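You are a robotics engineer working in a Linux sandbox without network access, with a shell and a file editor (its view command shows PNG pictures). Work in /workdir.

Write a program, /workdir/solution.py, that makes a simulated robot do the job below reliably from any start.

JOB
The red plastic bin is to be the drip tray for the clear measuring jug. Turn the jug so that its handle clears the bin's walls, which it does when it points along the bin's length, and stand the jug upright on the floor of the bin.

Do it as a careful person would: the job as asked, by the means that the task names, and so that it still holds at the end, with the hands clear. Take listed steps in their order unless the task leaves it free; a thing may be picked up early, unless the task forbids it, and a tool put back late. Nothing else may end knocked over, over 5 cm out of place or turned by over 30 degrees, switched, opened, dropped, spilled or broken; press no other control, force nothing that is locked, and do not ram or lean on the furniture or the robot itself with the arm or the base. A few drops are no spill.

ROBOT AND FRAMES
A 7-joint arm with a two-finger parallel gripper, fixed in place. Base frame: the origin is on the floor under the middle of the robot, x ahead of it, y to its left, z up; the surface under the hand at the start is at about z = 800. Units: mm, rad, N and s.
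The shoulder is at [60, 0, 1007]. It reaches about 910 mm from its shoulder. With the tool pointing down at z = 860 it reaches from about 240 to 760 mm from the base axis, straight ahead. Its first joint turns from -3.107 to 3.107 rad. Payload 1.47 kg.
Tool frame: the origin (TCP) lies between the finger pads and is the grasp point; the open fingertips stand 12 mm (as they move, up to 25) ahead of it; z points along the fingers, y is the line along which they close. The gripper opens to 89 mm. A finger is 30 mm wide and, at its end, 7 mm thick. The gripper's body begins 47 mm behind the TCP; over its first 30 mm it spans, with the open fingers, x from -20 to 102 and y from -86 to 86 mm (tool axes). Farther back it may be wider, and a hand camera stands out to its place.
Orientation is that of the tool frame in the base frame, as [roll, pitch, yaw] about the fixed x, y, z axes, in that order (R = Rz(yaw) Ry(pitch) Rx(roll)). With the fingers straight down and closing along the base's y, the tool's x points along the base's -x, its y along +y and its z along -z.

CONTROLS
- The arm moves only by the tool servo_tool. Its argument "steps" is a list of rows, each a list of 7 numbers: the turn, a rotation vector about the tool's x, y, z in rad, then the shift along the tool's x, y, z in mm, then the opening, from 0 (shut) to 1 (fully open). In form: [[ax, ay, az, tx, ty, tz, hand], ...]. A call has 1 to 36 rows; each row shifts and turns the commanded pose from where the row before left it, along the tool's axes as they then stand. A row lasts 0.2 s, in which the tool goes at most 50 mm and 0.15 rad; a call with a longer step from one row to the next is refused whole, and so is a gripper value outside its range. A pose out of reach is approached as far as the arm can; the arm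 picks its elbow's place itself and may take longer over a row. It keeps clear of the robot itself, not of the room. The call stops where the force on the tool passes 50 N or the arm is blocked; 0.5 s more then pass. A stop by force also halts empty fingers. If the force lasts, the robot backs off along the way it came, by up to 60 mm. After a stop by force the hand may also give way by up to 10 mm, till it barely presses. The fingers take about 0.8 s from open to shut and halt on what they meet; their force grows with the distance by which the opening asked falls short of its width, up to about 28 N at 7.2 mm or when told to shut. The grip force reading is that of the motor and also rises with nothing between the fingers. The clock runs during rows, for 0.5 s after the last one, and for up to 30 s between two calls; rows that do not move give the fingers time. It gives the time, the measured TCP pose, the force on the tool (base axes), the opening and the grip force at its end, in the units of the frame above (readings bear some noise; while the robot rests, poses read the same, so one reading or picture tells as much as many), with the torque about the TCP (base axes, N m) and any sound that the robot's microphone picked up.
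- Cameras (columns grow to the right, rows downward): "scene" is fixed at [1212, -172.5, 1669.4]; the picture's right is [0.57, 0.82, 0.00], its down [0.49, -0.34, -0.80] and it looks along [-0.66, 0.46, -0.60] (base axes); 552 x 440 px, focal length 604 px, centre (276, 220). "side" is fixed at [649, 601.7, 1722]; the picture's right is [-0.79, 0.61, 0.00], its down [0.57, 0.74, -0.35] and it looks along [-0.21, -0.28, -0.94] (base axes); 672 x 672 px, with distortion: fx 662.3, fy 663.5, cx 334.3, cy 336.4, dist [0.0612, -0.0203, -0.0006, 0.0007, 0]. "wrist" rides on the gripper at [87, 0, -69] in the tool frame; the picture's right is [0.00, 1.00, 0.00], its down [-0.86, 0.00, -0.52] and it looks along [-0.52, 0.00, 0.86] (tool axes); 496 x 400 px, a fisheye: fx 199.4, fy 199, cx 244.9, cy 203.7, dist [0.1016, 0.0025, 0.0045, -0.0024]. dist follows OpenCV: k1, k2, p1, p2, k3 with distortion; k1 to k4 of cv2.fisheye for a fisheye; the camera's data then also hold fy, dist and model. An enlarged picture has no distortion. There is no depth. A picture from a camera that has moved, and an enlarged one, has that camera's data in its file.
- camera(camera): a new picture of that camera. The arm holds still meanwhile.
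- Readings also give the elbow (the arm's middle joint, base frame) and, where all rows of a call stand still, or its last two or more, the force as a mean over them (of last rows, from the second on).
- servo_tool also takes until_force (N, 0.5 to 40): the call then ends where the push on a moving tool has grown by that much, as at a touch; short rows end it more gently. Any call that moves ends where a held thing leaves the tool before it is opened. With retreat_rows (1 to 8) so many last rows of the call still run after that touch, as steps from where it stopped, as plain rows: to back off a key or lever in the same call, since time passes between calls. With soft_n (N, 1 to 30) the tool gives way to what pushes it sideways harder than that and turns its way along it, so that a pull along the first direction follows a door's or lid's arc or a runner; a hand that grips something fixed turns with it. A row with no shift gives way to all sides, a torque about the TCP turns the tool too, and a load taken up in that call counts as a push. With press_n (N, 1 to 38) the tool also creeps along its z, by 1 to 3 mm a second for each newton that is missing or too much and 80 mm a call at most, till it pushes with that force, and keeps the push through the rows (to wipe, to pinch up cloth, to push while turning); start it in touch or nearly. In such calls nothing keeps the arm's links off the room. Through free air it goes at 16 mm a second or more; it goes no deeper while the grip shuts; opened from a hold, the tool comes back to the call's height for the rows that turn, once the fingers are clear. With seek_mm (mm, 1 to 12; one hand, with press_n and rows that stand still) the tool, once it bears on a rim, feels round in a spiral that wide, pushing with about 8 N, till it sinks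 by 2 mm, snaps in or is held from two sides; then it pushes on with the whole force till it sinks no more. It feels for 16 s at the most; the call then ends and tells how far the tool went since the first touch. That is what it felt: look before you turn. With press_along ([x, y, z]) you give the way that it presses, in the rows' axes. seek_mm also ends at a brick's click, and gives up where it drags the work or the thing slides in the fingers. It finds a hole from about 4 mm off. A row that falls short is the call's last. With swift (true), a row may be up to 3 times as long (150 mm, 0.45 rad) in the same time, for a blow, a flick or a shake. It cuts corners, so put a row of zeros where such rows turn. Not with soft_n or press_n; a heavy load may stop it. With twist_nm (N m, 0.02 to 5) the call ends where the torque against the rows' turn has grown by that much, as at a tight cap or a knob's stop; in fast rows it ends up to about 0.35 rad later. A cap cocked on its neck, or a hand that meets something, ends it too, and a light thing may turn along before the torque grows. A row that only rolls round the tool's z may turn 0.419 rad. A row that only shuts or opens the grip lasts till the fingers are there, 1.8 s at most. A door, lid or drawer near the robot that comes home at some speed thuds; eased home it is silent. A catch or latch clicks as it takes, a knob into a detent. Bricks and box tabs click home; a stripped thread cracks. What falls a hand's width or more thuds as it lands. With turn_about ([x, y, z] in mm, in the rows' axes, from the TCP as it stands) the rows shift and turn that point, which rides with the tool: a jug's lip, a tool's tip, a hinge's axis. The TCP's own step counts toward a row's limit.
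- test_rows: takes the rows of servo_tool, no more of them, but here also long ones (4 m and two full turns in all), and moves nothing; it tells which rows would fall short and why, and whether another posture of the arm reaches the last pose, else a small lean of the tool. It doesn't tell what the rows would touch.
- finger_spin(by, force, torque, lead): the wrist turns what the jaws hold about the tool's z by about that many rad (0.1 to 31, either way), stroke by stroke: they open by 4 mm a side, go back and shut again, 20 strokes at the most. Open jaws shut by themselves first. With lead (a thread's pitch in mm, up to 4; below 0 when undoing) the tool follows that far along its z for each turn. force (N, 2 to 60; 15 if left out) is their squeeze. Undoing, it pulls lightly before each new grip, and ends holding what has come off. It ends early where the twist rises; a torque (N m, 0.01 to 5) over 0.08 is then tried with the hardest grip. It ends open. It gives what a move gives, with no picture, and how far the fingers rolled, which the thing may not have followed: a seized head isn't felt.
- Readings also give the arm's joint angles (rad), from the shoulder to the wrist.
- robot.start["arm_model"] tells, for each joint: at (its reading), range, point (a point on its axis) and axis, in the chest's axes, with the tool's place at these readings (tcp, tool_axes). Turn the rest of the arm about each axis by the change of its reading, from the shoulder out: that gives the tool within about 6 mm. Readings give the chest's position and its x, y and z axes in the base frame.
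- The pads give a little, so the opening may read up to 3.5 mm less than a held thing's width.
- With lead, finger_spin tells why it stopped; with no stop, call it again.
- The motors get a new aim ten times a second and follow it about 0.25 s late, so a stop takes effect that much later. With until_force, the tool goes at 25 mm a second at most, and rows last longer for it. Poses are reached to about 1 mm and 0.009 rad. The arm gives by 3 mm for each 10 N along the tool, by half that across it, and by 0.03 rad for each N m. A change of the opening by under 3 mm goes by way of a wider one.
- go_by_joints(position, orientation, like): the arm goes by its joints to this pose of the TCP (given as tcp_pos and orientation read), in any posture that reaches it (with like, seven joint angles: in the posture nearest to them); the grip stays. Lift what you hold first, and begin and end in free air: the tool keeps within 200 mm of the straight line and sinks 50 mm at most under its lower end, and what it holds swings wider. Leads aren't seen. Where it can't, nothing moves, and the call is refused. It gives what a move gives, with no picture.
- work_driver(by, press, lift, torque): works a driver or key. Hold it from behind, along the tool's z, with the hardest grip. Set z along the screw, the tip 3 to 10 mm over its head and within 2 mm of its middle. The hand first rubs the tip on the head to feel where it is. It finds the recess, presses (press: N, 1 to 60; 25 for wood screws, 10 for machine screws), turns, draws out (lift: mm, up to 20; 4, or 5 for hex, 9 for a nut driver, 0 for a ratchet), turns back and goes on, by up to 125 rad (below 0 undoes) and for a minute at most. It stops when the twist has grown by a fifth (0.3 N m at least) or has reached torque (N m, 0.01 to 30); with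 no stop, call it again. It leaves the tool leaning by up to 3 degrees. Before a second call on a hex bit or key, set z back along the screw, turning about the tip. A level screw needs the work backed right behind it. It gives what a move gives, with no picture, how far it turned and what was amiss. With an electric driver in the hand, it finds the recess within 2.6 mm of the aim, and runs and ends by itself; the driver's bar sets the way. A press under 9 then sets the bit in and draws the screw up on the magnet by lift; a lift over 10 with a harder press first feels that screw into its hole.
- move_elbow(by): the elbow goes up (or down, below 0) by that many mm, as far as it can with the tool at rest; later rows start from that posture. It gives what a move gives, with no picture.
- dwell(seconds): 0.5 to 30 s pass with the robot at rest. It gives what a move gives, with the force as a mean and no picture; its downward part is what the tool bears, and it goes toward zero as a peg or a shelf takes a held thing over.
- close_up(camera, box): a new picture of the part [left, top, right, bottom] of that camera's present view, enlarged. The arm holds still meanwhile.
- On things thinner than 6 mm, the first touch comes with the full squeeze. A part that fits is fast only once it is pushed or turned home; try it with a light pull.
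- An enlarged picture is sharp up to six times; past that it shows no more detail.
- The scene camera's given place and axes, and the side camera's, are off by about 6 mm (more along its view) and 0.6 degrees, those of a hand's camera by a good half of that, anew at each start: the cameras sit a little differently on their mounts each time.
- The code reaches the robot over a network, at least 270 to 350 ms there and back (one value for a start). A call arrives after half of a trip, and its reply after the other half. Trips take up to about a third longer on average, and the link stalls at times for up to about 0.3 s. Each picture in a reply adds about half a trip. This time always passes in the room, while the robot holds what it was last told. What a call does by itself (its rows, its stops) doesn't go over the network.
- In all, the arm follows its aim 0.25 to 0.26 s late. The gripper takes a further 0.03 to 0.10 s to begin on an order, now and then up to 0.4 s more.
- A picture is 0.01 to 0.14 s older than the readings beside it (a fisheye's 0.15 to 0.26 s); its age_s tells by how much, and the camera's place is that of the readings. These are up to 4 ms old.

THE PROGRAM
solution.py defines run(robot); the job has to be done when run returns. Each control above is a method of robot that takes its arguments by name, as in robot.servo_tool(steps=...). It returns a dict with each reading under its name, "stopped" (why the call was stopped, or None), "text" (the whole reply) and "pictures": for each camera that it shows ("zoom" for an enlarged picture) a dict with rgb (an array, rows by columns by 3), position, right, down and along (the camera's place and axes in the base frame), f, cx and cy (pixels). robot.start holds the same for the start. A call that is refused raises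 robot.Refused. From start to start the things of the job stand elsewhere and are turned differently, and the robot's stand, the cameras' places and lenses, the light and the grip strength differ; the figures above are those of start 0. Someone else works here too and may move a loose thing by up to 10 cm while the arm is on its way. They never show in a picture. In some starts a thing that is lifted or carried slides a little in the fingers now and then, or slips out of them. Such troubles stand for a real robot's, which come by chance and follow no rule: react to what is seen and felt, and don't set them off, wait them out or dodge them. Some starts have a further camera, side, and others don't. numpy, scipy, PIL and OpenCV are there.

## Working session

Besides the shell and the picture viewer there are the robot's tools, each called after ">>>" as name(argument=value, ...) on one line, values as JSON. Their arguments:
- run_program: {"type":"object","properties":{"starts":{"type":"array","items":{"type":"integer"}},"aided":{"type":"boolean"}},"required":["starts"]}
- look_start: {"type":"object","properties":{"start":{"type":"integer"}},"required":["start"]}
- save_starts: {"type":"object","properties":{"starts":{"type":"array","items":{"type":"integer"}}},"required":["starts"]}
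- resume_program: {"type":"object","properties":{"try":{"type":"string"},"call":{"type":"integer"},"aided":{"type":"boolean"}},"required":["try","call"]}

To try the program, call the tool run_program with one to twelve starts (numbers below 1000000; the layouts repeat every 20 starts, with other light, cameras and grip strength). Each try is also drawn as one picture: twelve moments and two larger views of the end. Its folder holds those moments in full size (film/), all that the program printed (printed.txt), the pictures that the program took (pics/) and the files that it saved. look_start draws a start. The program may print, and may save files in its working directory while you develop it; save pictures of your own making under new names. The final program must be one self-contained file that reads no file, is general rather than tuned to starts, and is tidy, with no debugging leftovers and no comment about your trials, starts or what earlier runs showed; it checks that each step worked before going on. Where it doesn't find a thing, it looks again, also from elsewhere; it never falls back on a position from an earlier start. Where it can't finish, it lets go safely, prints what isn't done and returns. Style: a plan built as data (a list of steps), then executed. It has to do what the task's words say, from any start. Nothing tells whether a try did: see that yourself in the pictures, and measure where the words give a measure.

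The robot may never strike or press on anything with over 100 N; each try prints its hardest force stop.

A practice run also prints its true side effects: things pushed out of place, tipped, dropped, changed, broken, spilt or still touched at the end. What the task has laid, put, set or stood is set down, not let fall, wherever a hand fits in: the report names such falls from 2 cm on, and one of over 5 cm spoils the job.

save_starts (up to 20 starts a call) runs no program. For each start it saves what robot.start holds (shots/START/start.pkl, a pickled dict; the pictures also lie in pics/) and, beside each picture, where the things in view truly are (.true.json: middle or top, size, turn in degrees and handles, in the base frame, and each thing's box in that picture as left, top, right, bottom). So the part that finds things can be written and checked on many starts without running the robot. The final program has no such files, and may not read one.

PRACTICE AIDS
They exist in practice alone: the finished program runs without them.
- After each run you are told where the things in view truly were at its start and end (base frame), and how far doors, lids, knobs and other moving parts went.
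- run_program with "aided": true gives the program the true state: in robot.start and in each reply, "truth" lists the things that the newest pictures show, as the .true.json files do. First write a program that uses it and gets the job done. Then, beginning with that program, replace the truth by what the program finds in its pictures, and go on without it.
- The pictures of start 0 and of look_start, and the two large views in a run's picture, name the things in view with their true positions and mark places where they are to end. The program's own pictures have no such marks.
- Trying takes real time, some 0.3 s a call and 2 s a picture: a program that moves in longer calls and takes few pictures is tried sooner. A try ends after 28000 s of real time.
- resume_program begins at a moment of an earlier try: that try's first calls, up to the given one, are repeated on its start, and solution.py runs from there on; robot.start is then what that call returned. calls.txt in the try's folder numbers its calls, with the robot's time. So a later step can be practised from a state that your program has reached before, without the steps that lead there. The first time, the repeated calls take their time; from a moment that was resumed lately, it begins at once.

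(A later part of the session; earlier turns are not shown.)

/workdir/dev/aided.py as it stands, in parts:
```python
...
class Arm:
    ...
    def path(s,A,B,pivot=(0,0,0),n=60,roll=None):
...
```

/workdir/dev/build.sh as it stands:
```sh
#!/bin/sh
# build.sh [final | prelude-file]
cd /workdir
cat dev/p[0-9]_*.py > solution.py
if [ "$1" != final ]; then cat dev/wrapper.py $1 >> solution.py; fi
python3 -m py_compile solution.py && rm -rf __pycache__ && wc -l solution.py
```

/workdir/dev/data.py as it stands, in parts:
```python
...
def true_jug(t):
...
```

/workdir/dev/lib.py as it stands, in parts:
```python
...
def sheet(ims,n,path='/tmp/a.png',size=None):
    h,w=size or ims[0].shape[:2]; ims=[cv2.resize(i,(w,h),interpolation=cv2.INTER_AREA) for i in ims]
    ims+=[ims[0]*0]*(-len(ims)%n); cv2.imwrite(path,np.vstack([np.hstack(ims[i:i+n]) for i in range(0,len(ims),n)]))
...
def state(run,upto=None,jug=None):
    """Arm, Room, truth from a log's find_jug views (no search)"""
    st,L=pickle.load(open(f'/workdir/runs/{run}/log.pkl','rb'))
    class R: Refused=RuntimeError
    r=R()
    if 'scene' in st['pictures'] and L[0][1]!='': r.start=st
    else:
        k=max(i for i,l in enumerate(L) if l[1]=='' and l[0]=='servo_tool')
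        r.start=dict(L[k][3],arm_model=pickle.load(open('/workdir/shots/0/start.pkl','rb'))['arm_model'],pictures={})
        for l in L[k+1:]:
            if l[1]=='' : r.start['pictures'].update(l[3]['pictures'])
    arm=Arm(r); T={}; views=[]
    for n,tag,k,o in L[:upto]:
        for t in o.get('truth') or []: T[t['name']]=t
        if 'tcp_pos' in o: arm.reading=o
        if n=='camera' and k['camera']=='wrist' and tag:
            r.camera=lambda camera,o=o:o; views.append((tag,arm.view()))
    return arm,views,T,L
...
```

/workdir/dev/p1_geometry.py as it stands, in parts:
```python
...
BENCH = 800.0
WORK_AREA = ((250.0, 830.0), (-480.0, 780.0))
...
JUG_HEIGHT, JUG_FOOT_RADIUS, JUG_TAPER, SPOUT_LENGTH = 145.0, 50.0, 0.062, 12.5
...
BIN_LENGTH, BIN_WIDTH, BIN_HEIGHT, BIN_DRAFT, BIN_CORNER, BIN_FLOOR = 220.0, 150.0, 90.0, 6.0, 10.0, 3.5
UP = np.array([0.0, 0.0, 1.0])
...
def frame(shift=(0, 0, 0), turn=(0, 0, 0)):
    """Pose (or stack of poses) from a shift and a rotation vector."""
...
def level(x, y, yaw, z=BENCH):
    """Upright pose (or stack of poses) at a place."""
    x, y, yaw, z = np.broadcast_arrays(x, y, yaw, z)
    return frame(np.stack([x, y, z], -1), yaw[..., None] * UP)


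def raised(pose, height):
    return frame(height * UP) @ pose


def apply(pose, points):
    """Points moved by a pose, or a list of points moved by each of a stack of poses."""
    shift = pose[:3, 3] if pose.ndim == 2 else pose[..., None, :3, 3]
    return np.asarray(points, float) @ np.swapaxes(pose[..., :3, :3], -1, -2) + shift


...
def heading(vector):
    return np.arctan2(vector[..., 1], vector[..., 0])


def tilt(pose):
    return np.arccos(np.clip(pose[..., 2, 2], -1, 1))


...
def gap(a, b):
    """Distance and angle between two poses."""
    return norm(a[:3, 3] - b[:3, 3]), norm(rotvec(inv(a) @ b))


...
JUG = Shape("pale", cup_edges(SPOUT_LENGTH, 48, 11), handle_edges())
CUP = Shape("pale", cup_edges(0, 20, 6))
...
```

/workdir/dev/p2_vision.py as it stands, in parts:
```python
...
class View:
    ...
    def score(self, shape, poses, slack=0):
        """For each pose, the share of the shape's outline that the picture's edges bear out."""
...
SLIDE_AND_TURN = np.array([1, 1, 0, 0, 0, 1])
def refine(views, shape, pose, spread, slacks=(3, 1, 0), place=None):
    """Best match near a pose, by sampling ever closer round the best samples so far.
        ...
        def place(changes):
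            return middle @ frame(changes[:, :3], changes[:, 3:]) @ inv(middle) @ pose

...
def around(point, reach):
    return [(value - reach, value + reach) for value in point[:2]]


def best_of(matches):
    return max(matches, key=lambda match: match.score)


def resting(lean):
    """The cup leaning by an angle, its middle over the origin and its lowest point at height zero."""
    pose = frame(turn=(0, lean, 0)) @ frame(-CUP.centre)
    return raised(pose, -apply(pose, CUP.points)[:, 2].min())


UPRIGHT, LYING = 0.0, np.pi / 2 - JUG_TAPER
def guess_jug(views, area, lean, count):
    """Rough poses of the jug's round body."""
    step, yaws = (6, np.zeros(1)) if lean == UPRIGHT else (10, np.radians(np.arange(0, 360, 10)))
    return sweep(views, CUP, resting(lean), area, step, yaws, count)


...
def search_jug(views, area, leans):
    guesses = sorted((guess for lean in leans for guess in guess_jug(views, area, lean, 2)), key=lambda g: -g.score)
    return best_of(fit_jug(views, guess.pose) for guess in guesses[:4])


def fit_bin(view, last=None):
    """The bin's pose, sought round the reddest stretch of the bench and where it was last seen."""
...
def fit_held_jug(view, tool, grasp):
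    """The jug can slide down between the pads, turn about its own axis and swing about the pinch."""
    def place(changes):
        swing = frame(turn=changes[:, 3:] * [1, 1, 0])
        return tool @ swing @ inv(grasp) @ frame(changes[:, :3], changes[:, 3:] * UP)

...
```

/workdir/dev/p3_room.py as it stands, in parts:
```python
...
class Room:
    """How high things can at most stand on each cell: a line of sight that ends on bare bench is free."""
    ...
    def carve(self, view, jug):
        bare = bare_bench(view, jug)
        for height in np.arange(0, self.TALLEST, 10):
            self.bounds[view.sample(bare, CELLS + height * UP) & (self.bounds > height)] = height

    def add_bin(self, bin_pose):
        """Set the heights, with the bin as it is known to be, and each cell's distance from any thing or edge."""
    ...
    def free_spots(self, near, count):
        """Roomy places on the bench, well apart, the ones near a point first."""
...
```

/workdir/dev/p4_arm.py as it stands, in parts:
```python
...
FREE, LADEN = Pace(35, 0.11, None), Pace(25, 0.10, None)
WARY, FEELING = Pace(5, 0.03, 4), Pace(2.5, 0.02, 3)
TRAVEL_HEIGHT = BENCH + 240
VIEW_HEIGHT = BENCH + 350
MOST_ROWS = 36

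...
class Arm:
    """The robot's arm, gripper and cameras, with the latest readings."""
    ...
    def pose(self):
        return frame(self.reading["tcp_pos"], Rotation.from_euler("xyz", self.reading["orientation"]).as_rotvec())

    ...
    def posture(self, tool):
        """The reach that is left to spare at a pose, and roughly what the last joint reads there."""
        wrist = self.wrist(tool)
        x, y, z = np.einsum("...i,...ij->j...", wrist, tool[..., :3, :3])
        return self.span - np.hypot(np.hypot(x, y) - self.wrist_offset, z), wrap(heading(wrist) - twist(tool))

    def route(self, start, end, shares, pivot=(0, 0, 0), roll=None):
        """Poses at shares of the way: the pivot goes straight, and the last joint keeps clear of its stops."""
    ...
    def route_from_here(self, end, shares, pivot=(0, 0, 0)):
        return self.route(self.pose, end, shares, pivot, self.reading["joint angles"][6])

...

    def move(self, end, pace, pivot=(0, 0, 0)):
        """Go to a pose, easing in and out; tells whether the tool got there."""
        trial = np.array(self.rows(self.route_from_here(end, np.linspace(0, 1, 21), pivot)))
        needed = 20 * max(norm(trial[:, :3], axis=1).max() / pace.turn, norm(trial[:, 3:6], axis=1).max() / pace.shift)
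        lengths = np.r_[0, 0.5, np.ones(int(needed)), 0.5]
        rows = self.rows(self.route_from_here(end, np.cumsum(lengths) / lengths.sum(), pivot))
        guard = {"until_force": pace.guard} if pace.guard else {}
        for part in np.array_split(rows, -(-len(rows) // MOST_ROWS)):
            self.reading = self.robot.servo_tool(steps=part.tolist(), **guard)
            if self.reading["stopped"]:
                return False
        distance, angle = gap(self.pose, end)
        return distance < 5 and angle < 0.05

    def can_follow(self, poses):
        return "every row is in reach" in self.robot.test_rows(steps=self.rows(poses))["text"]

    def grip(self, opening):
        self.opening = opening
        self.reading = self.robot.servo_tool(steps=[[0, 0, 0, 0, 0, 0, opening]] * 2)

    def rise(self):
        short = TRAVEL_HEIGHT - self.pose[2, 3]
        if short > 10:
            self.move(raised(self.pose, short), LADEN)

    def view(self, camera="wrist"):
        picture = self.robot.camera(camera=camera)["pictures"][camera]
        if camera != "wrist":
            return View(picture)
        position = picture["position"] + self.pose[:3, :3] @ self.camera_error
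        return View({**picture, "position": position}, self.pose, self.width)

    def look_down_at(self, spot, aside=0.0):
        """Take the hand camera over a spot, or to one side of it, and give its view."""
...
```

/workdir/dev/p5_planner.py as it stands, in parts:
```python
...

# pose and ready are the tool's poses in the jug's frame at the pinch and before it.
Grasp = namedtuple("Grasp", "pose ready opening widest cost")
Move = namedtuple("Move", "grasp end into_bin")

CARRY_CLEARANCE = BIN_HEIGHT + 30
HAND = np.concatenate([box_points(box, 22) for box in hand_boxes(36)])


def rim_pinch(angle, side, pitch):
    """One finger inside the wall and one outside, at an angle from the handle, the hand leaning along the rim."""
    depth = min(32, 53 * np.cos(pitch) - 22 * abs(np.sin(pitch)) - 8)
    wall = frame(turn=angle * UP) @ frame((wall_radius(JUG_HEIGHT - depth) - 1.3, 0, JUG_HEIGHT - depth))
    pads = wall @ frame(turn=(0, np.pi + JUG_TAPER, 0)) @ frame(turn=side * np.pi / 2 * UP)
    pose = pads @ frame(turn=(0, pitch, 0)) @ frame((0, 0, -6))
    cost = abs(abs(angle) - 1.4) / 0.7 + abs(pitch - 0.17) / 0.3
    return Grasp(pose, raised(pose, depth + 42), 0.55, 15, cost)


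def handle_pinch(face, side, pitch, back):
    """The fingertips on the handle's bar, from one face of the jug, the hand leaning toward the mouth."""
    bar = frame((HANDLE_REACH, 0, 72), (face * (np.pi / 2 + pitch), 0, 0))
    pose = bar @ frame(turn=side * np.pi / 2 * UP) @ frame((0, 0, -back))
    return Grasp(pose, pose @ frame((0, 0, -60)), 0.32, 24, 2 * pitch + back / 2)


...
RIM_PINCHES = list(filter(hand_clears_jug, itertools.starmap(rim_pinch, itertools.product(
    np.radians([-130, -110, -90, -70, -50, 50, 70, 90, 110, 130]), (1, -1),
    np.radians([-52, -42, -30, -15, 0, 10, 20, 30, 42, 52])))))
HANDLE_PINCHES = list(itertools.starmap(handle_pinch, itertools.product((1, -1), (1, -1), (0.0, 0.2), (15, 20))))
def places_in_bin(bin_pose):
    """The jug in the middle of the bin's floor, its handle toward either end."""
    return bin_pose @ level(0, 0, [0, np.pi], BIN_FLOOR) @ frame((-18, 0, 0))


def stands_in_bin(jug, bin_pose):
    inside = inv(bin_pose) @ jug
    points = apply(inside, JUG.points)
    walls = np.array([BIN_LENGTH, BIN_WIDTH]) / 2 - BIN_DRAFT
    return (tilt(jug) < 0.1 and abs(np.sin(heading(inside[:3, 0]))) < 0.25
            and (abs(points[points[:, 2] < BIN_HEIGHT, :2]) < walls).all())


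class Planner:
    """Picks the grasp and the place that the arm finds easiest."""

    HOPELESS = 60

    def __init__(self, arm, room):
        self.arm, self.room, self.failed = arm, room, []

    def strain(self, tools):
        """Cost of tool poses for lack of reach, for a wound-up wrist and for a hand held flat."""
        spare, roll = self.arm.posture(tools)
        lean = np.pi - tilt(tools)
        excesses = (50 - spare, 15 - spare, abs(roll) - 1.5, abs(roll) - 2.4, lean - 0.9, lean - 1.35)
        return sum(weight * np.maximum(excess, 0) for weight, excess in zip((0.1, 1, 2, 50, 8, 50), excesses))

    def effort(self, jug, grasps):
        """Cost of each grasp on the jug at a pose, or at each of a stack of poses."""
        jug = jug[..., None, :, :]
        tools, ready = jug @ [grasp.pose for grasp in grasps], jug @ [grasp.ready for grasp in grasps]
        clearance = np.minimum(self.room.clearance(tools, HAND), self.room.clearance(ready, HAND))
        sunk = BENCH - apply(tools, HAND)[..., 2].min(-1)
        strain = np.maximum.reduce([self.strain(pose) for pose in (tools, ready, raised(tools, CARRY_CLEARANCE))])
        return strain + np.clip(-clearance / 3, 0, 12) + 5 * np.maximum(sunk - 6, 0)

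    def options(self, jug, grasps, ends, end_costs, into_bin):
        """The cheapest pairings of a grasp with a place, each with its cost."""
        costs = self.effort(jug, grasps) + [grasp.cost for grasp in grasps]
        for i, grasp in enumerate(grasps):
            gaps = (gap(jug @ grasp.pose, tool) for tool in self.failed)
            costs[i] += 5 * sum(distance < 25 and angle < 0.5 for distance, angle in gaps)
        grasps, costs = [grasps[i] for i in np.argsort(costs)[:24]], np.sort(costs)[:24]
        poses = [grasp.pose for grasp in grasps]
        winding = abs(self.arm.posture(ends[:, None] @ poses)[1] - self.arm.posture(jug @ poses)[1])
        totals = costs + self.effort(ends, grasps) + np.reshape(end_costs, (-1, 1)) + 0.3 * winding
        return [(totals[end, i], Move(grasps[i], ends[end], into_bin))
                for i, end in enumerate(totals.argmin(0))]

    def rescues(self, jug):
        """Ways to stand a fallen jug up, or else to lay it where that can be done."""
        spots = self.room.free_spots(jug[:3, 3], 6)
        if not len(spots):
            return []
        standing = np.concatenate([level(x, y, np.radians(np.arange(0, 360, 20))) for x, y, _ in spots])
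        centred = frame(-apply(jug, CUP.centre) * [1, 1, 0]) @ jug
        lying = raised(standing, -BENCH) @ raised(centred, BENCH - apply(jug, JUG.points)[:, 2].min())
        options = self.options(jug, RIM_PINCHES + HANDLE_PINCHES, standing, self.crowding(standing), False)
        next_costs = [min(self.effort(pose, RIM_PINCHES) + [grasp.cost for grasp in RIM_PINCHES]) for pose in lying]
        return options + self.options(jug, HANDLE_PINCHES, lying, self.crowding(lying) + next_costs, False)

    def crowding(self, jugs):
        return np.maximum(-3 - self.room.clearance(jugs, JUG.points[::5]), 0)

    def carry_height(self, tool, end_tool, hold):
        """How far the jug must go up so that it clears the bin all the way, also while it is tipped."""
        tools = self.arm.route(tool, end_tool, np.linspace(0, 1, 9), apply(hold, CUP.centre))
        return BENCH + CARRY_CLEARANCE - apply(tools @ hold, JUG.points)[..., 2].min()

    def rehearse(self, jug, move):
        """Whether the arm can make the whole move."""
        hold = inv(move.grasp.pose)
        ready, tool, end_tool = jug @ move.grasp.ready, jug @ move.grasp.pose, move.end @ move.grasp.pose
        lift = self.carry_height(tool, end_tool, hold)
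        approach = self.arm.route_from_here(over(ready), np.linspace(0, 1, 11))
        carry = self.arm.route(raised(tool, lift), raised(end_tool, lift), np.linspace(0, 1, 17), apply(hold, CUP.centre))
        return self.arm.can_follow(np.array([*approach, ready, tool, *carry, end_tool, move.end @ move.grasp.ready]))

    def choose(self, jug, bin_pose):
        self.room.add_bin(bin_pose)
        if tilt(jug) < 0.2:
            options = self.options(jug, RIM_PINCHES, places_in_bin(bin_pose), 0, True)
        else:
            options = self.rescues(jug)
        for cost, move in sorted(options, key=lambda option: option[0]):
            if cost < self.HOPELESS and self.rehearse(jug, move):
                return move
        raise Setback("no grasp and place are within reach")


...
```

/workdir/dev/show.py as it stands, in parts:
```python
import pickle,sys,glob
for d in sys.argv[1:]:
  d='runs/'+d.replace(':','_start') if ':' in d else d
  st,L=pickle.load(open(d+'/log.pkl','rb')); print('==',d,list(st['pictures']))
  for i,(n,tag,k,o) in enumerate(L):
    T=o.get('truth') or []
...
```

>>> resume_program(try="004_start13", call=23, aided=true)

```text
start 13: the program ran to its end; ended at 439 s after 126 calls; force stops 0; side effects: none; picture: runs/009_start13/film.png
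truly, at the start (base frame, mm): measuring jug middle [502.0, -55.0, 872.0], turned 97.0 degrees; reject bin top [467.0, 542.0, 803.0], turned -47.0 degrees; reject bin middle [467.0, 542.0, 845.0], turned -47.0 degrees
truly, at the end (base frame, mm): measuring jug middle [465.0, 537.0, 876.0], turned 42.0 degrees; reject bin top [467.0, 542.0, 803.0], turned -47.0 degrees; reject bin middle [467.0, 542.0, 845.0], turned -47.0 degrees; tester guard lid middle [802.0, 405.0, 898.0], turned to -0.0 degrees (shut 0.0, open 92.0)
truly, parts that move: bench scale tare button slides from 0 (shut) to 2 (open) mm: -0 at the start, -0 to -0 on the way, -0 at the end; coil former turns from 0 (shut) to 360 (open) degrees: 0 at the start, 0 to 0 on the way, 0 at the end; counter reset button slides from 0 (shut) to 4 (open) mm: -0 at the start, -0 to -0 on the way, -0 at the end; red clear button slides from 0 (shut) to 4 (open) mm: -0 at the start, -0 to -0 on the way, -0 at the end; winder crank turns from 0 (shut) to 360 (open) degrees: 0 at the start, 0 to 0 on the way, 0 at the end; tester mode dial turns from -35 (shut) to 35 (open) degrees: -35 at the start, -35 to -35 on the way, -35 at the end; green test button slides from 0 (shut) to 4 (open) mm: -0 at the start, -0 to -0 on the way, -0 at the end; tester power dial turns from -35 (shut) to 35 (open) degrees: -35 at the start, -35 to -35 on the way, -35 at the end
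72.0, -88.0, 849.0] yaw 53 tilt 86 (17s)
  [14] fit_bin 0.57 [463.0, 548.0, 800.0] yaw 44 tilt 0 (2s)
  [15] move grasp 192 cost 7.5 effort 12.0+0.0 lean 10>10 end [495.0, 51.0, 850.0] yaw 13 tilt 86 ok True 
  [18] again 0.40 gap [0.96 0.  ]
  [21] again 0.27 gap [2.82 0.  ]
  [24] fit_held_jug 0.10 nominal 0.04 gap [9.59 0.12] (2s)
  [32] search_jug 1v 0.19 [525.0, -15.0, 800.0] yaw 57 tilt 0 (1s)
  [36] search_jug 3v 0.60 [497.0, 56.0, 849.0] yaw 11 tilt 86 (16s)
  [37] fit_bin 0.51 [465.0, 543.0, 800.0] yaw 44 tilt 0 (1s)
  [38] move grasp 180 cost 3.1 effort 0.4+0.0 lean 55>42 end [500.0, -10.0, 800.0] yaw 80 tilt 0 ok True 
  [41] again 0.17 gap [9.63 0.08]
  [44] again 0.22 gap [4.91 0.04]
  [47] fit_held_jug 0.13 nominal 0.00 gap [36.58  0.51] (1s)
  [56] search_jug 1v 0.20 [441.0, 14.0, 800.0] yaw -144 tilt 0 (1s)
  [60] search_jug 3v 0.62 [437.0, -58.0, 850.0] yaw -1 tilt 86 (12s)
  [61] fit_bin 0.55 [463.0, 542.0, 800.0] yaw 44 tilt 0 (1s)
  [62] move grasp 65 cost 2.1 effort 0.3+0.0 lean 54>42 end [470.0, 80.0, 800.0] yaw 0 tilt 0 ok True 
  [65] again 0.39 gap [1.85 0.02]
  [68] again 0.41 gap [0.36 0.02]
  [71] fit_held_jug 0.28 nominal 0.02 gap [58.95  0.45] (1s)
Could not carry and turn the jug: the jug has slipped out.
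  [78] search_jug 1v 0.18 [501.0, -144.0, 800.0] yaw 127 tilt 0 (1s)
  [82] search_jug 3v 0.60 [516.0, -71.0, 851.0] yaw -10 tilt 87 (13s)
  [83] fit_bin 0.50 [464.0, 546.0, 800.0] yaw 44 tilt 0 (1s)
  [84] move grasp 130 cost 2.1 effort 0.5+0.0 lean 55>42 end [520.0, -70.0, 800.0] yaw 0 tilt 0 ok True 
  [87] again 0.31 gap [0.87 0.  ]
  [90] again 0.38 gap [1.23 0.  ]
  [93] fit_held_jug 0.31 nominal 0.23 gap [6.21 0.05] (1s)
  [102] search_jug 1v 0.43 [531.0, -68.0, 800.0] yaw 12 tilt 0 (1s)
  [103] fit_bin 0.52 [462.0, 549.0, 800.0] yaw 45 tilt 0 (1s)
  [104] move grasp 45 cost 0.3 effort 0.0+0.0 lean 11>11 end [449.0, 537.0, 804.0] yaw 45 tilt 0 ok True 
  [107] again 0.50 gap [1.12 0.  ]
  [110] again 0.40 gap [1.25 0.01]
  [113] fit_held_jug 0.36 nominal 0.28 gap [1.8  0.04] (1s)
  [115] fit_held_jug 0.28 nominal 0.13 gap [6.39 0.07] (1s)
  [115] fit_bin 0.69 [466.0, 542.0, 800.0] yaw 43 tilt 0 (1s)
  [117] fit_held_jug 0.29 nominal 0.28 gap [1.21 0.01] (1s)
  [117] fit_bin 0.67 [466.0, 541.0, 800.0] yaw 44 tilt 0 (1s)
  [125] search_jug 1v 0.45 [455.0, 528.0, 800.0] yaw 41 tilt 0 (1s)
  [126] fit_bin 0.65 [464.0, 541.0, 800.0] yaw 44 tilt 0 (1s)
Done: the jug stands in the bin with its handle along the bin's length.
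```

```bash
cd /workdir; python3 dev/show.py 009:13 | cut -c1-150 | sed -n 6,62p; cat > dev/pics.py <<'E'
exec(open('/workdir/dev/lib.py').read())
run=sys.argv[1].replace(':','_start'); idx=[int(a) for a in sys.argv[2:]]
st,L=pickle.load(open(f'/workdir/runs/{run}/log.pkl','rb')); ims=[]
for i in idx:
    p=list(L[i-1][3]['pictures'].values())[0]; im=cv2.convertScaleAbs(p['rgb'][...,::-1].copy(),alpha=1.3); cv2.putText(im,f'{i} {L[i-1][1]}',(5,20),0,0.6,(0,255,255),2); ims.append(im)
sheet(ims,3,size=(400,496))
E
python3 dev/pics.py 009:13 18 21 24 41 44 47 68 71 93
```

```text
16 approach 114.9 [675, -64, 1040] Fz -0.2 w 28.2 q7 0.5  J[638, -122, 857] y53 t86 B[467, 542] -47
17 approach 119.9 [675, -61, 944] Fz -0.6 w 28.2 q7 0.5  J[638, -122, 857] y53 t86 B[467, 542] -47
19 reach_in 122.7 [675, -62, 943] Fz 0.3 w 28.2 q7 0.5  J[638, -122, 857] y53 t86 B[467, 542] -47
20 reach_in 126.2 [684, -58, 884] Fz -0.5 w 28.2 q7 0.5  J[638, -122, 857] y53 t86 B[467, 542] -47
22 pinch 129.2 [684, -58, 883] Fz 0.2 w 9.7 q7 0.5  J[637, -119, 858] y52 t87 B[467, 542] -47
23 lift 131.3 [683, -58, 1005] Fz -1.1 w 15.1 q7 0.5  J[652, -104, 933] y55 t87 B[467, 542] -47
25 carry 136.1 [600, 2, 1005] Fz -1.7 w 14.8 q7 1.4  J[543, -13, 936] y14 t86 B[467, 542] -47
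26 lower 140.8 [600, 1, 915] Fz -2.2 w 12.8 q7 1.4  J[534, -15, 862] y12 t86 B[467, 542] -47
27 touch_down 144.7 [599, 2, 886] Fz -1.4 w 9.7 q7 1.4 stopped in row 16: J[525, -14, 857] y11 t86 B[467, 542] -47
28 let_go 146.4 [600, 2, 886] Fz -0.4 w 28.1 q7 1.4  J[525, -14, 857] y11 t86 B[467, 542] -47
29 let_go 150.0 [589, 3, 946] Fz 0.0 w 28.1 q7 1.4  J[525, -14, 857] y11 t86 B[467, 542] -47
30 let_go 151.9 [589, 2, 1038] Fz 0.0 w 28.1 q7 1.4  J[525, -14, 857] y11 t86 B[467, 542] -47
31 find_jug 155.3 [438, -16, 1065] Fz 0.0 w 28.1 q7 0.0  J[525, -14, 857] y11 t86 B[467, 542] -47
33 find_jug 158.9 [418, -124, 1066] Fz 0.4 w 28.1 q7 0.1  J[525, -14, 857] y11 t86 B[467, 542] -47
35 find_jug 162.0 [428, 92, 1064] Fz -0.4 w 28.1 q7 -0.0  J[525, -14, 857] y11 t86 B[467, 542] -47
39 approach 189.7 [493, -138, 1041] Fz 0.5 w 49.4 q7 1.4  J[525, -14, 857] y11 t86 B[467, 542] -47
40 approach 196.4 [491, -137, 902] Fz -0.1 w 49.4 q7 1.2  J[525, -14, 857] y11 t86 B[467, 542] -47
42 reach_in 198.7 [494, -137, 901] Fz -0.3 w 49.4 q7 1.3  J[525, -14, 857] y11 t86 B[467, 542] -47
43 reach_in 202.2 [482, -80, 898] Fz -1.0 w 49.4 q7 1.3  J[525, -14, 857] y11 t86 B[467, 542] -47
45 pinch 205.4 [482, -80, 898] Fz 0.2 w 7.4 q7 1.3  J[525, -14, 859] y12 t85 B[467, 542] -47
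46 lift 207.5 [482, -81, 1020] Fz -2.1 w 5.3 q7 1.4  J[496, -26, 945] y41 t57 B[467, 542] -47
48 carry 210.8 [481, -81, 1035] Fz -1.4 w 5.3 q7 1.4  J[493, -26, 959] y44 t57 B[467, 542] -47
49 carry 215.4 [444, -16, 1056] Fz -1.5 w 5.3 q7 2.1  J[507, -63, 1004] y40 t55 B[467, 542] -47
50 lower 220.9 [443, -18, 948] Fz -1.4 w 5.3 q7 2.3  J[506, -65, 895] y40 t55 B[467, 542] -47
51 touch_down 223.5 [443, -17, 933] Fz -1.9 w 5.3 q7 2.4 stopped in row 9:  J[506, -64, 881] y40 t55 B[467, 542] -47
52 let_go 225.2 [443, -16, 933] Fz 0.1 w 36.1 q7 2.4  J[505, -58, 868] y12 t62 B[467, 542] -47
53 let_go 228.6 [447, -6, 992] Fz -0.6 w 36.1 q7 2.2  J[482, -39, 876] y21 t48 B[467, 542] -47
54 let_go 230.0 [446, -6, 1039] Fz -0.1 w 36.1 q7 2.1  J[454, 12, 848] y-1 t86 B[467, 542] -47
55 find_jug 234.1 [429, -9, 1066] Fz 0.4 w 36.1 q7 0.3  J[454, 12, 848] y-1 t86 B[467, 542] -47
57 find_jug 237.2 [410, -116, 1064] Fz -0.1 w 36.1 q7 0.4  J[454, 12, 848] y-1 t86 B[467, 542] -47
59 find_jug 240.2 [414, 100, 1066] Fz -0.2 w 36.1 q7 0.3  J[454, 12, 848] y-1 t86 B[467, 542] -47
63 approach 261.2 [490, 126, 1041] Fz -0.8 w 48.6 q7 -0.1  J[454, 12, 848] y-1 t86 B[467, 542] -47
64 approach 267.8 [489, 129, 903] Fz 0.7 w 48.6 q7 0.1  J[454, 12, 848] y-1 t86 B[467, 542] -47
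66 reach_in 270.2 [490, 125, 905] Fz 0.0 w 48.6 q7 0.1  J[454, 12, 848] y-1 t86 B[467, 542] -47
67 reach_in 273.7 [486, 66, 901] Fz 0.8 w 48.6 q7 0.1  J[454, 12, 848] y-1 t86 B[467, 542] -47
69 pinch 276.7 [486, 67, 902] Fz 2.2 w 8.1 q7 0.1  J[455, 13, 851] y-2 t85 B[467, 542] -47
70 lift 278.7 [487, 68, 1025] Fz -2.6 w 6.2 q7 -0.1  J[475, 24, 954] y22 t66 B[467, 542] -47
72 carry 281.6 [486, 66, 1058] Fz -1.7 w 6.2 q7 -0.2  J[474, 22, 987] y22 t66 B[467, 542] -47
73 carry 285.6 [488, 29, 1084] Fz 0.3 w 0.0 q7 -0.2 stopped in row 15: J[519, -147, 848] y-11 t86 B[467, 542] -47 heard:thud
77 find_jug 312.0 [432, -119, 1065] Fz -0.3 w 0.0 q7 0.3  J[519, -147, 848] y-11 t86 B[467, 542] -47
79 find_jug 315.2 [385, -217, 1066] Fz 0.1 w 0.0 q7 0.4  J[519, -147, 848] y-11 t86 B[467, 542] -47
81 find_jug 318.1 [450, -10, 1067] Fz 0.1 w 0.0 q7 0.3  J[519, -147, 848] y-11 t86 B[467, 542] -47
85 approach 341.1 [530, -264, 1039] Fz 0.2 w 48.9 q7 0.1  J[519, -147, 848] y-11 t86 B[467, 542] -47
86 approach 347.8 [527, -265, 902] Fz -0.6 w 48.9 q7 -0.2  J[519, -147, 848] y-11 t86 B[467, 542] -47
88 reach_in 350.2 [530, -264, 903] Fz -0.3 w 48.9 q7 -0.2  J[519, -147, 848] y-11 t86 B[467, 542] -47
89 reach_in 353.6 [538, -207, 901] Fz 0.2 w 48.9 q7 -0.2  J[519, -147, 848] y-11 t86 B[467, 542] -47
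91 pinch 356.5 [538, -207, 901] Fz 0.4 w 8.4 q7 -0.2  J[520, -147, 850] y-11 t85 B[467, 542] -47
92 lift 358.6 [537, -206, 1024] Fz -1.7 w 7.9 q7 0.1  J[521, -147, 972] y-13 t84 B[467, 542] -47
94 carry 361.3 [538, -206, 1043] Fz -2.2 w 7.9 q7 0.1  J[522, -147, 991] y-13 t84 B[467, 542] -47
95 carry 365.9 [535, -15, 1073] Fz -1.0 w 7.9 q7 1.0  J[540, -70, 1012] y1 t6 B[467, 542] -47
96 lower 371.3 [536, -15, 963] Fz -1.8 w 7.9 q7 1.3  J[542, -71, 903] y2 t7 B[467, 542] -47
97 touch_down 374.7 [536, -16, 939] Fz -0.1 w 7.9 q7 1.4 stopped in row 13: J[541, -72, 879] y2 t7 B[467, 542] -47
98 let_go 376.3 [536, -16, 939] Fz 0.8 w 35.1 q7 1.4  J[545, -66, 872] y12 t0 B[467, 542] -47
99 let_go 379.8 [536, -16, 998] Fz 0.0 w 35.1 q7 1.2  J[545, -66, 872] y12 t0 B[467, 542] -47
100 let_go 381.2 [536, -15, 1040] Fz 0.5 w 35.1 q7 1.0  J[545, -66, 872] y12 t0 B[467, 542] -47
101 find_jug 383.4 [448, -62, 1066] Fz -0.3 w 35.1 q7 0.3  J[545, -66, 872] y12 t0 B[467, 542] -47
105 approach 388.9 [542, -123, 1039] Fz 0.4 w 49.1 q7 -0.5  J[545, -66, 872] y12 t0 B[467, 542] -47
```

View /tmp/a.png

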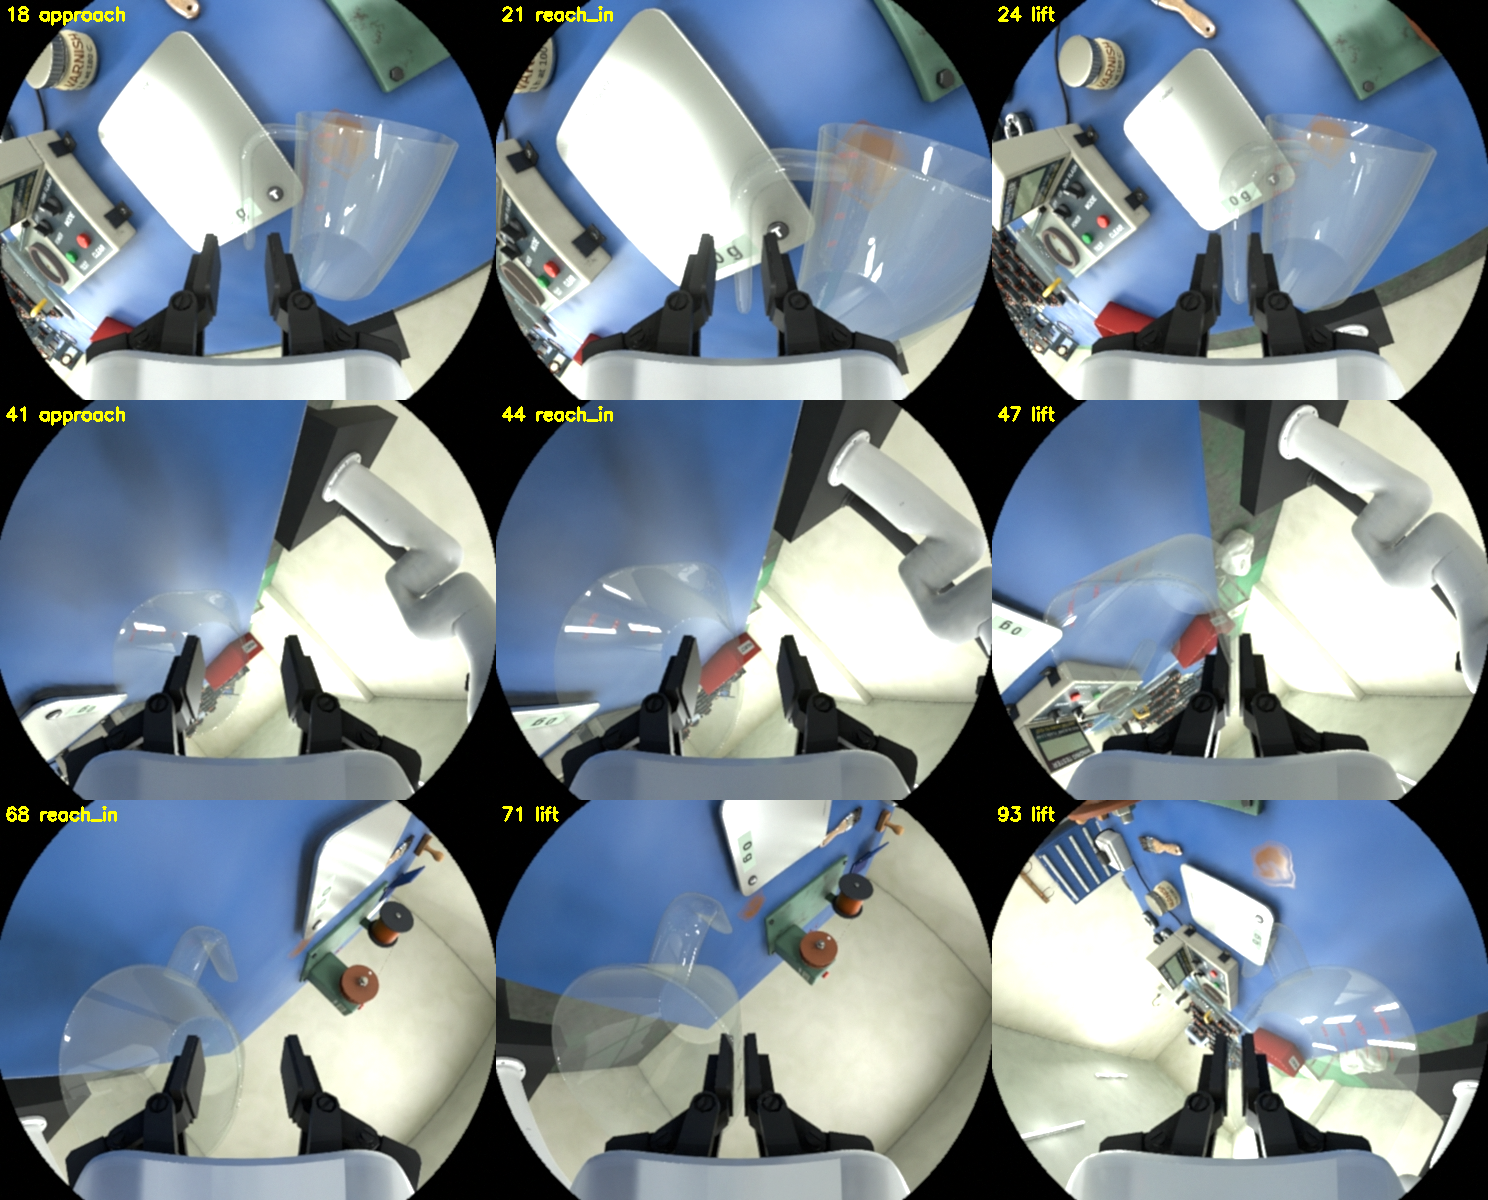

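```bash
cd /workdir; python3 - <<'E'
import pickle,numpy as np
for r in ('009_start13','005_start1'):
    st,L=pickle.load(open(f'runs/{r}/log.pkl','rb'))
    print([(t,int(o['elbow'][2]),round(o['joint angles'][2],1)) for n,t,k,o in L if 'elbow' in o and t in('pinch','touch_down')])
E
python3 - <<'E'
p='/workdir/dev/p4_arm.py'; s=open(p).read()
old=s[s.index("    def move(self"):s.index("    def can_follow")]
new='''    def follow(self, path, pace):
        """Go along a path (poses for shares of the way), easing in and out; tells whether the tool got there."""
        poses = path(np.linspace(0, 1, 21))
        trial = np.array(self.rows(poses))
        needed = 20 * max(norm(trial[:, :3], axis=1).max() / pace.turn, norm(trial[:, 3:6], axis=1).max() / pace.shift)
        lengths = np.r_[0, 0.5, np.ones(int(needed)), 0.5]
        rows = self.rows(path(np.cumsum(lengths) / lengths.sum()))
        guard = {"until_force": pace.guard} if pace.guard else {}
        for part in np.array_split(rows, -(-len(rows) // MOST_ROWS)):
            self.reading = self.robot.servo_tool(steps=part.tolist(), **guard)
            if self.reading["stopped"]:
                return False
        distance, angle = gap(self.pose, poses[-1])
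        return distance < 6 and angle < 0.06

    def move(self, end, pace, pivot=(0, 0, 0)):
        return self.follow(lambda shares: self.route_from_here(end, shares, pivot), pace)

'''
s=s.replace(old,new)
s=s.replace('''    def view(self, camera''','''    def raise_elbow(self):
        self.reading = self.robot.move_elbow(by=250)

    def view(self, camera''')
open(p,'w').write(s)

p='/workdir/dev/p5_planner.py'; s=open(p).read()
s=s.replace('''# pose and ready are the tool's poses in the jug's frame at the pinch and before it.
Grasp = namedtuple("Grasp", "pose ready opening widest cost")
Move = namedtuple("Move", "grasp end into_bin")
''','''# pose and ready: the tool in the jug's frame, at the pinch and before it; sag: how far the lifted jug droops.
Grasp = namedtuple("Grasp", "pose ready opening widest sag cost")
Move = namedtuple("Move", "kind grasp end")
INTO_BIN, STAND_UP, SHIFT = "into the bin", "up onto its foot", "to where it can be stood up"
''')
s=s.replace('''    cost = abs(abs(angle) - 1.4) / 0.7 + abs(pitch - 0.17) / 0.3
    return Grasp(pose, raised(pose, depth + 42), 0.55, 15, cost)''','''    cost = abs(abs(angle) - 1.4) / 0.7 + abs(pitch - 0.17) / 0.4 + (32 - depth) / 6
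    return Grasp(pose, raised(pose, depth + 42), 0.55, 15, 0, cost)''')
s=s.replace("0.32, 24, 2 * pitch","0.32, 24, 50, 2 * pitch")
s=s.replace('''def stands_in_bin(''','''def tipping(jug, shares):
    """A fallen jug's poses as it is tipped nearly upright on the edge of its foot, which bears its weight."""
    axis = np.cross(jug[:3, 2], UP) / np.sin(tilt(jug))
    edge = frame(jug[:3, 3] + JUG_FOOT_RADIUS * np.cross(jug[:3, 2], axis))
    shares = np.asarray(shares)[:, None]
    return edge @ frame(3 * shares * UP, shares * (tilt(jug) - NEARLY_UPRIGHT) * axis) @ inv(edge) @ jug


def over(tool):
    return raised(tool, max(TRAVEL_HEIGHT - tool[2, 3], 0))


def stands_in_bin(''')
s=s.replace("CARRY_CLEARANCE = BIN_HEIGHT + 30\n","CARRY_CLEARANCE = BIN_HEIGHT + 30\nNEARLY_UPRIGHT = 0.2\n")
s=s[:s.index("class Planner:")]+'''class Planner:
    """Picks the grasp and the place that the arm finds easiest."""

    HOPELESS = 70

    def __init__(self, arm, room):
        self.arm, self.room, self.tried = arm, room, []

    def strain(self, tools):
        """Cost of tool poses for lack of reach, for a wound-up wrist and for a hand held flat."""
        spare, roll = self.arm.posture(tools)
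        lean = np.pi - tilt(tools)
        excesses = (50 - spare, 15 - spare, abs(roll) - 1.5, abs(roll) - 2.4, lean - 0.9, lean - 1.6)
        return sum(weight * np.maximum(excess, 0) for weight, excess in zip((0.1, 1, 2, 50, 4, 50), excesses))

    def effort(self, jug, grasps):
        """Cost of each grasp on the jug at a pose, or at each of a stack of poses."""
        jug = jug[..., None, :, :]
        tools, ready = jug @ [grasp.pose for grasp in grasps], jug @ [grasp.ready for grasp in grasps]
        strain = np.maximum.reduce([self.strain(poses) for poses in (tools, ready, raised(tools, CARRY_CLEARANCE))])
        clearance = np.minimum(self.room.clearance(tools, HAND), self.room.clearance(ready, HAND))
        sunk = BENCH - apply(tools, HAND)[..., 2].min(-1)
        return strain + np.clip(-clearance / 2, 0, 15) + 5 * np.maximum(sunk - 6, 0)

    def crowding(self, jugs):
        return np.clip(-3 - self.room.clearance(jugs, JUG.points[::5]), 0, 20)

    def pick_costs(self, jug, grasps):
        costs = self.effort(jug, grasps) + [grasp.cost for grasp in grasps]
        for tool in self.tried:
            gaps = [gap(jug @ grasp.pose, tool) for grasp in grasps]
            costs += [6 * (distance < 25 and angle < 0.5) for distance, angle in gaps]
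        return costs

    def options(self, kind, start, grasps, grasp_costs, ends, end_costs):
        """The cheapest grasps, each with its best place to go to, and the cost of that move."""
        best = np.argsort(grasp_costs)[:16]
        grasps, poses = [grasps[i] for i in best], [grasps[i].pose for i in best]
        winding = abs(self.arm.posture(ends[:, None] @ poses)[1] - self.arm.posture(start @ poses)[1])
        totals = grasp_costs[best] + self.effort(ends, grasps) + np.reshape(end_costs, (-1, 1)) + 0.3 * winding
        return [(totals[end, i], Move(kind, grasps[i], ends[end])) for i, end in enumerate(totals.argmin(0))]

    def rescues(self, jug):
        """Ways to stand a fallen jug up, or else to lay it where that can be done."""
        spots = self.room.free_spots(jug[:3, 3], 5)
        if not len(spots):
            return []
        standing = np.concatenate([level(x, y, np.radians(np.arange(0, 360, 30))) for x, y, _ in spots])
        tipped = tipping(jug, [1])[0]
        costs = self.pick_costs(jug, RIM_PINCHES) + self.effort(tipped, RIM_PINCHES) + self.crowding(tipped) / 2
        options = self.options(STAND_UP, tipped, RIM_PINCHES, costs, standing, self.crowding(standing))

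        on_its_side = resting(LYING) @ frame(turn=heading(-jug[2, :2] * [1, -1]) * UP)
        lying = standing @ on_its_side
        later = [self.pick_costs(pose, RIM_PINCHES).min() + self.crowding(tipping(pose, [0, 1])).sum() for pose in lying]
        return options + self.options(SHIFT, jug, HANDLE_PINCHES, self.pick_costs(jug, HANDLE_PINCHES), lying, later)

    def rehearse(self, jug, move):
        """Whether the arm can make the whole move."""
        grasp, shares = move.grasp, np.linspace(0, 1, 11)
        approach = self.arm.route_from_here(over(jug @ grasp.ready), shares)
        pick = (tipping(jug, shares[::2]) if move.kind == STAND_UP else jug[None]) @ grasp.pose
        start, end = (raised(tool, CARRY_CLEARANCE + grasp.sag) for tool in (pick[-1], move.end @ grasp.pose))
        carry = self.arm.route(start, end, shares, apply(inv(grasp.pose), CUP.centre))
        poses = [*approach, jug @ grasp.ready, *pick, *carry, move.end @ grasp.pose, move.end @ grasp.ready]
        return self.arm.can_follow(np.array(poses))

    def choose(self, jug, bin_pose):
        """The easiest move that the arm can make, or None."""
        self.room.add_bin(bin_pose)
        if tilt(jug) < NEARLY_UPRIGHT:
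            costs = self.pick_costs(jug, RIM_PINCHES)
            options = self.options(INTO_BIN, jug, RIM_PINCHES, costs, places_in_bin(bin_pose), 0)
        else:
            options = self.rescues(jug)
        for cost, move in sorted(options, key=lambda option: option[0]):
            if cost < self.HOPELESS and self.rehearse(jug, move):
                self.tried.append(jug @ move.grasp.pose)
                return move
        return None


'''
open(p,'w').write(s)
E
cat > dev/p6_job.py <<'E'
# ---------------------------------------------------------------- the steps

class Setback(Exception):
    """A step has not worked."""


class Job:
    """What is known of the jug and the bin, and the steps that act on them."""

    LOOKOUTS = [np.array(spot) for spot in ((520.0, 130.0), (480.0, -230.0), (440.0, 480.0))]
    JUG_SURE, JUG_SEEN, JUG_THERE, BIN_SEEN = 0.42, 0.27, 0.2, 0.42

    def __init__(self, robot):
        self.arm, self.room = Arm(robot), Room()
        self.planner = Planner(self.arm, self.room)
        self.jug = self.bin = None      # their poses as last seen or set down
        self.doubted = None             # a pose of the jug that a look from close by did not bear out
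        self.grasp = None               # set while the fingers are at the jug
        self.hold = None                # the held jug's pose in the tool frame
        self.goal = None                # where the held jug is to go

    def check(self, arrived):
        """The last move must have arrived, and with the jug still held if it was."""
        if self.hold is not None and self.arm.width < SHUT:
            self.jug = self.grasp = self.hold = None
            raise Setback("the jug has slipped out")
        if not arrived:
            raise Setback(self.arm.reading["stopped"] or "the arm fell short")

    def bring(self, jug, pace):
        """Move the held jug to a pose."""
        return self.arm.move(jug @ inv(self.hold), pace, apply(self.hold, CUP.centre))

    def likely_spots(self):
        """Where the jug was last, then what the cameras suggest from here and from elsewhere."""
        if self.jug is not None:
            yield apply(self.jug, CUP.centre)
        for lookout in [None] + self.LOOKOUTS:
            wrist = self.arm.view() if lookout is None else self.arm.look_down_at(lookout)
            views = [wrist] + [self.arm.view(camera) for camera in self.arm.cameras[1:]]
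            guesses = guess_jug(views, WORK_AREA, UPRIGHT, 1)
            if guesses[0].score < 0.3:
                guesses += guess_jug(views, WORK_AREA, LYING, 1)
            yield apply(best_of(guesses).pose, CUP.centre)

    def find_jug(self):
        for spot in self.likely_spots():
            views = [self.arm.look_down_at(spot)]
            match = search_jug(views, around(spot, 150), [UPRIGHT])
            if match.score < self.JUG_SURE:
                views += [self.arm.look_down_at(spot, aside) for aside in (-130, 130)]
                match = search_jug(views, around(spot, 150), [UPRIGHT, np.pi / 6, np.pi / 3, LYING])
            if match.score > self.JUG_SEEN:
                self.jug = match.pose
                for view in views:
                    self.room.carve(view, self.jug)
                return
        raise Setback("the jug is not to be seen")

    def spot_bin(self, view):
        """Take the bin's pose from a view; tells whether the view shows it."""
        match = fit_bin(view, self.bin)
        if match.score > self.BIN_SEEN:
            self.bin = match.pose
        return match.score > self.BIN_SEEN

    def find_bin(self):
        views = itertools.chain(map(self.arm.view, self.arm.cameras), map(self.arm.look_down_at, self.LOOKOUTS))
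        if not any(map(self.spot_bin, views)):
            raise Setback("the bin is not to be seen")

    def see_jug_again(self, tolerance):
        """The jug's pose as seen from close by; a pose that a new look from above has confirmed is trusted."""
        match = refine([self.arm.view()], JUG, self.jug, SLIDE_AND_TURN * [3, 3, 0, 0, 0, 0.03])
        if match.score > self.JUG_THERE and gap(match.pose, self.jug)[0] < tolerance:
            return match.pose
        if self.doubted is not None and gap(self.doubted, self.jug)[0] < 6:
            return self.jug
        self.doubted = self.jug
        raise Setback("the jug is not seen where it was")

    def approach(self, grasp):
        self.arm.opening = grasp.opening
        self.check(self.arm.move(over(self.jug @ grasp.ready), FREE))
        if tilt(self.jug) > NEARLY_UPRIGHT:
            self.arm.raise_elbow()
        self.check(self.arm.move(self.jug @ grasp.ready, WARY))
        self.jug = self.see_jug_again(10)

    def reach_in(self, grasp):
        self.check(self.arm.move(self.jug @ grasp.ready, WARY))
        self.grasp = grasp
        self.arm.move(self.jug @ grasp.pose, WARY)
        self.check(gap(self.arm.pose, self.jug @ grasp.pose)[0] < 7)
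        self.see_jug_again(8)

    def pinch(self):
        self.arm.grip(0)
        if not SHUT < self.arm.width < self.grasp.widest:
            raise Setback("the fingers have not closed on the jug")
        self.hold = inv(self.grasp.pose)

    def tip_up(self):
        jug = self.arm.pose @ self.hold
        self.check(self.arm.follow(lambda shares: tipping(jug, shares) @ inv(self.hold), WARY))

    def check_slide(self, view):
        """Take account of a jug that has slid or swung in the fingers."""
        expected = self.arm.pose @ self.hold
        match = fit_held_jug(view, self.arm.pose, inv(self.hold))
        if match.score > max(view.score(JUG, expected[None], 1)[0] + 0.08, self.JUG_THERE):
            self.hold = inv(self.arm.pose) @ match.pose

    def aloft(self, jug):
        """A pose of the held jug, raised till it clears the bin."""
        return raised(jug, max(BENCH + CARRY_CLEARANCE + self.grasp.sag - apply(jug, JUG.points)[:, 2].min(), 0))

    def lift(self):
        self.check(self.bring(self.aloft(self.arm.pose @ self.hold), LADEN))
        self.check_slide(self.arm.view())

    def carry(self, goal):
        self.goal = goal
        self.check(self.bring(self.aloft(goal), LADEN))

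    def line_up(self):
        """Look at the bin past the jug, and correct until the jug hangs right over its place."""
        for _ in range(5):
            view = self.arm.view()
            self.check_slide(view)
            seen = self.spot_bin(view)
            if not seen and not any(map(self.spot_bin, map(self.arm.view, self.arm.cameras[1:]))):
                raise Setback("the bin is not to be seen")
            places = places_in_bin(self.bin)
            costs = self.planner.strain(raised(places @ inv(self.hold), CARRY_CLEARANCE))
            goal = places[np.argmin(costs + [2 * gap(place, self.goal)[1] for place in places])]
            distance, angle = gap(self.aloft(goal), self.arm.pose @ self.hold)
            self.carry(goal)
            if seen and distance < 12 and angle < 0.12:
                return
        raise Setback("the jug does not come to hang over the bin")

    def lower(self):
        self.check(self.bring(raised(self.goal, 30 + self.grasp.sag), WARY))

    def touch_down(self):
        self.bring(raised(self.goal, -15), FEELING)
        self.check(True)
        if not self.arm.reading["stopped"]:
            raise Setback("nothing takes the jug's weight")

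    def let_go(self):
        if self.hold is not None:
            self.jug, self.hold = self.goal, None
        grasp, self.grasp = self.grasp, None
        if self.arm.opening == 0 and self.arm.width > SHUT:
            self.arm.grip(min(grasp.opening, 0.4))
        self.check(self.arm.move(self.arm.pose @ inv(grasp.pose) @ grasp.ready, WARY))
        self.arm.rise()


# ---------------------------------------------------------------- the plan

Step = namedtuple("Step", "what action arguments", defaults=[()])

MOST_MOVES = 10

SURVEY = [
    Step("find the jug", Job.find_jug),
    Step("find the bin", Job.find_bin),
]
LET_GO = [
    Step("let go and take the hand away", Job.let_go),
]


def pick_up(grasp):
    return [
        Step("bring the hand to the jug", Job.approach, [grasp]),
        Step("put the fingers in place", Job.reach_in, [grasp]),
        Step("pinch the jug", Job.pinch),
    ]


def put_down(place, *adjustments):
    return [
        Step("lift the jug", Job.lift),
        Step("carry and turn the jug", Job.carry, [place]),
        *adjustments,
        Step("lower the jug", Job.lower),
        Step("set the jug down", Job.touch_down),
        *LET_GO,
    ]


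def build_plan(move):
    """The steps of one move of the jug: into the bin or, after a fall, toward standing again."""
    if move.kind == INTO_BIN:
        return pick_up(move.grasp) + put_down(move.end, Step("line the jug up with the bin", Job.line_up))
    if move.kind == STAND_UP:
        return pick_up(move.grasp) + [Step("tip the jug up on its foot", Job.tip_up)] + put_down(move.end)
    return pick_up(move.grasp) + put_down(move.end)


def execute(job, plan):
    """Do the steps in their order; tells whether all of them worked."""
    for step in plan:
        try:
            step.action(job, *step.arguments)
        except (Setback, job.arm.robot.Refused) as trouble:
            print(f"Could not {step.what}: {trouble}.")
            return False
    return True


def make_safe(job, move):
    """After a setback, set a held jug down on the bench and take the hand away."""
    if job.hold is not None:
        execute(job, put_down(job.jug if move.kind == INTO_BIN else move.end))
    if job.hold is not None:
        job.arm.move(raised(job.arm.pose, BENCH - job.arm.pose[2, 3]), FEELING)
    if job.grasp is not None:
        execute(job, LET_GO)
    job.arm.rise()


def run(robot):
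    job = Job(robot)
    for moves_left in range(MOST_MOVES, -1, -1):
        if not execute(job, SURVEY):
            break
        if stands_in_bin(job.jug, job.bin):
            print("Done: the jug stands in the bin, its handle along the bin's length.")
            return
        move = job.planner.choose(job.jug, job.bin) if moves_left else None
        if move is None:
            print("No way is left to move the jug.")
            break
        print(f"Moving the jug {move.kind}.")
        if not execute(job, build_plan(move)):
            make_safe(job, move)
    print("Not done: the jug was not seen standing in the bin with its handle along the bin's length.")
E
sed -i 's/^MOST_ROWS = 36/MOST_ROWS = 36\nSHUT = 1.5/' dev/p4_arm.py
python3 - <<'E'
exec(open('/workdir/dev/lib.py').read())
arm,views,T,L=state('008_start13'); J=true_jug(T['measuring jug'])
side=resting(LYING) @ frame(turn=heading(-J[2, :2] * [1, -1]) * UP); print(J[2,:3],side[2,:3])
P=tipping(J,np.linspace(0,1,6)); print(apply(P,JUG.points)[...,2].min(-1),np.degrees(tilt(P)))
E
dev/build.sh
```

```text
[('pinch', 1235, 0.2), ('touch_down', 1280, 0.1), ('pinch', 1209, -0.1), ('touch_down', 1301, 0.2), ('pinch', 1294, -0.3), ('pinch', 1241, -1.0), ('touch_down', 1303, -0.3), ('pinch', 1293, -1.2), ('touch_down', 1220, -0.5)]
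[('pinch', 1296, 0.9), ('touch_down', 1223, 1.0)]
[0.19 0.98 0.07] [0.19 0.98 0.06]
[799.41 801.04 802.58 802.8  802.84 802.8 ] [86.   71.09 56.18 41.28 26.37 11.46]
1044 solution.py
```

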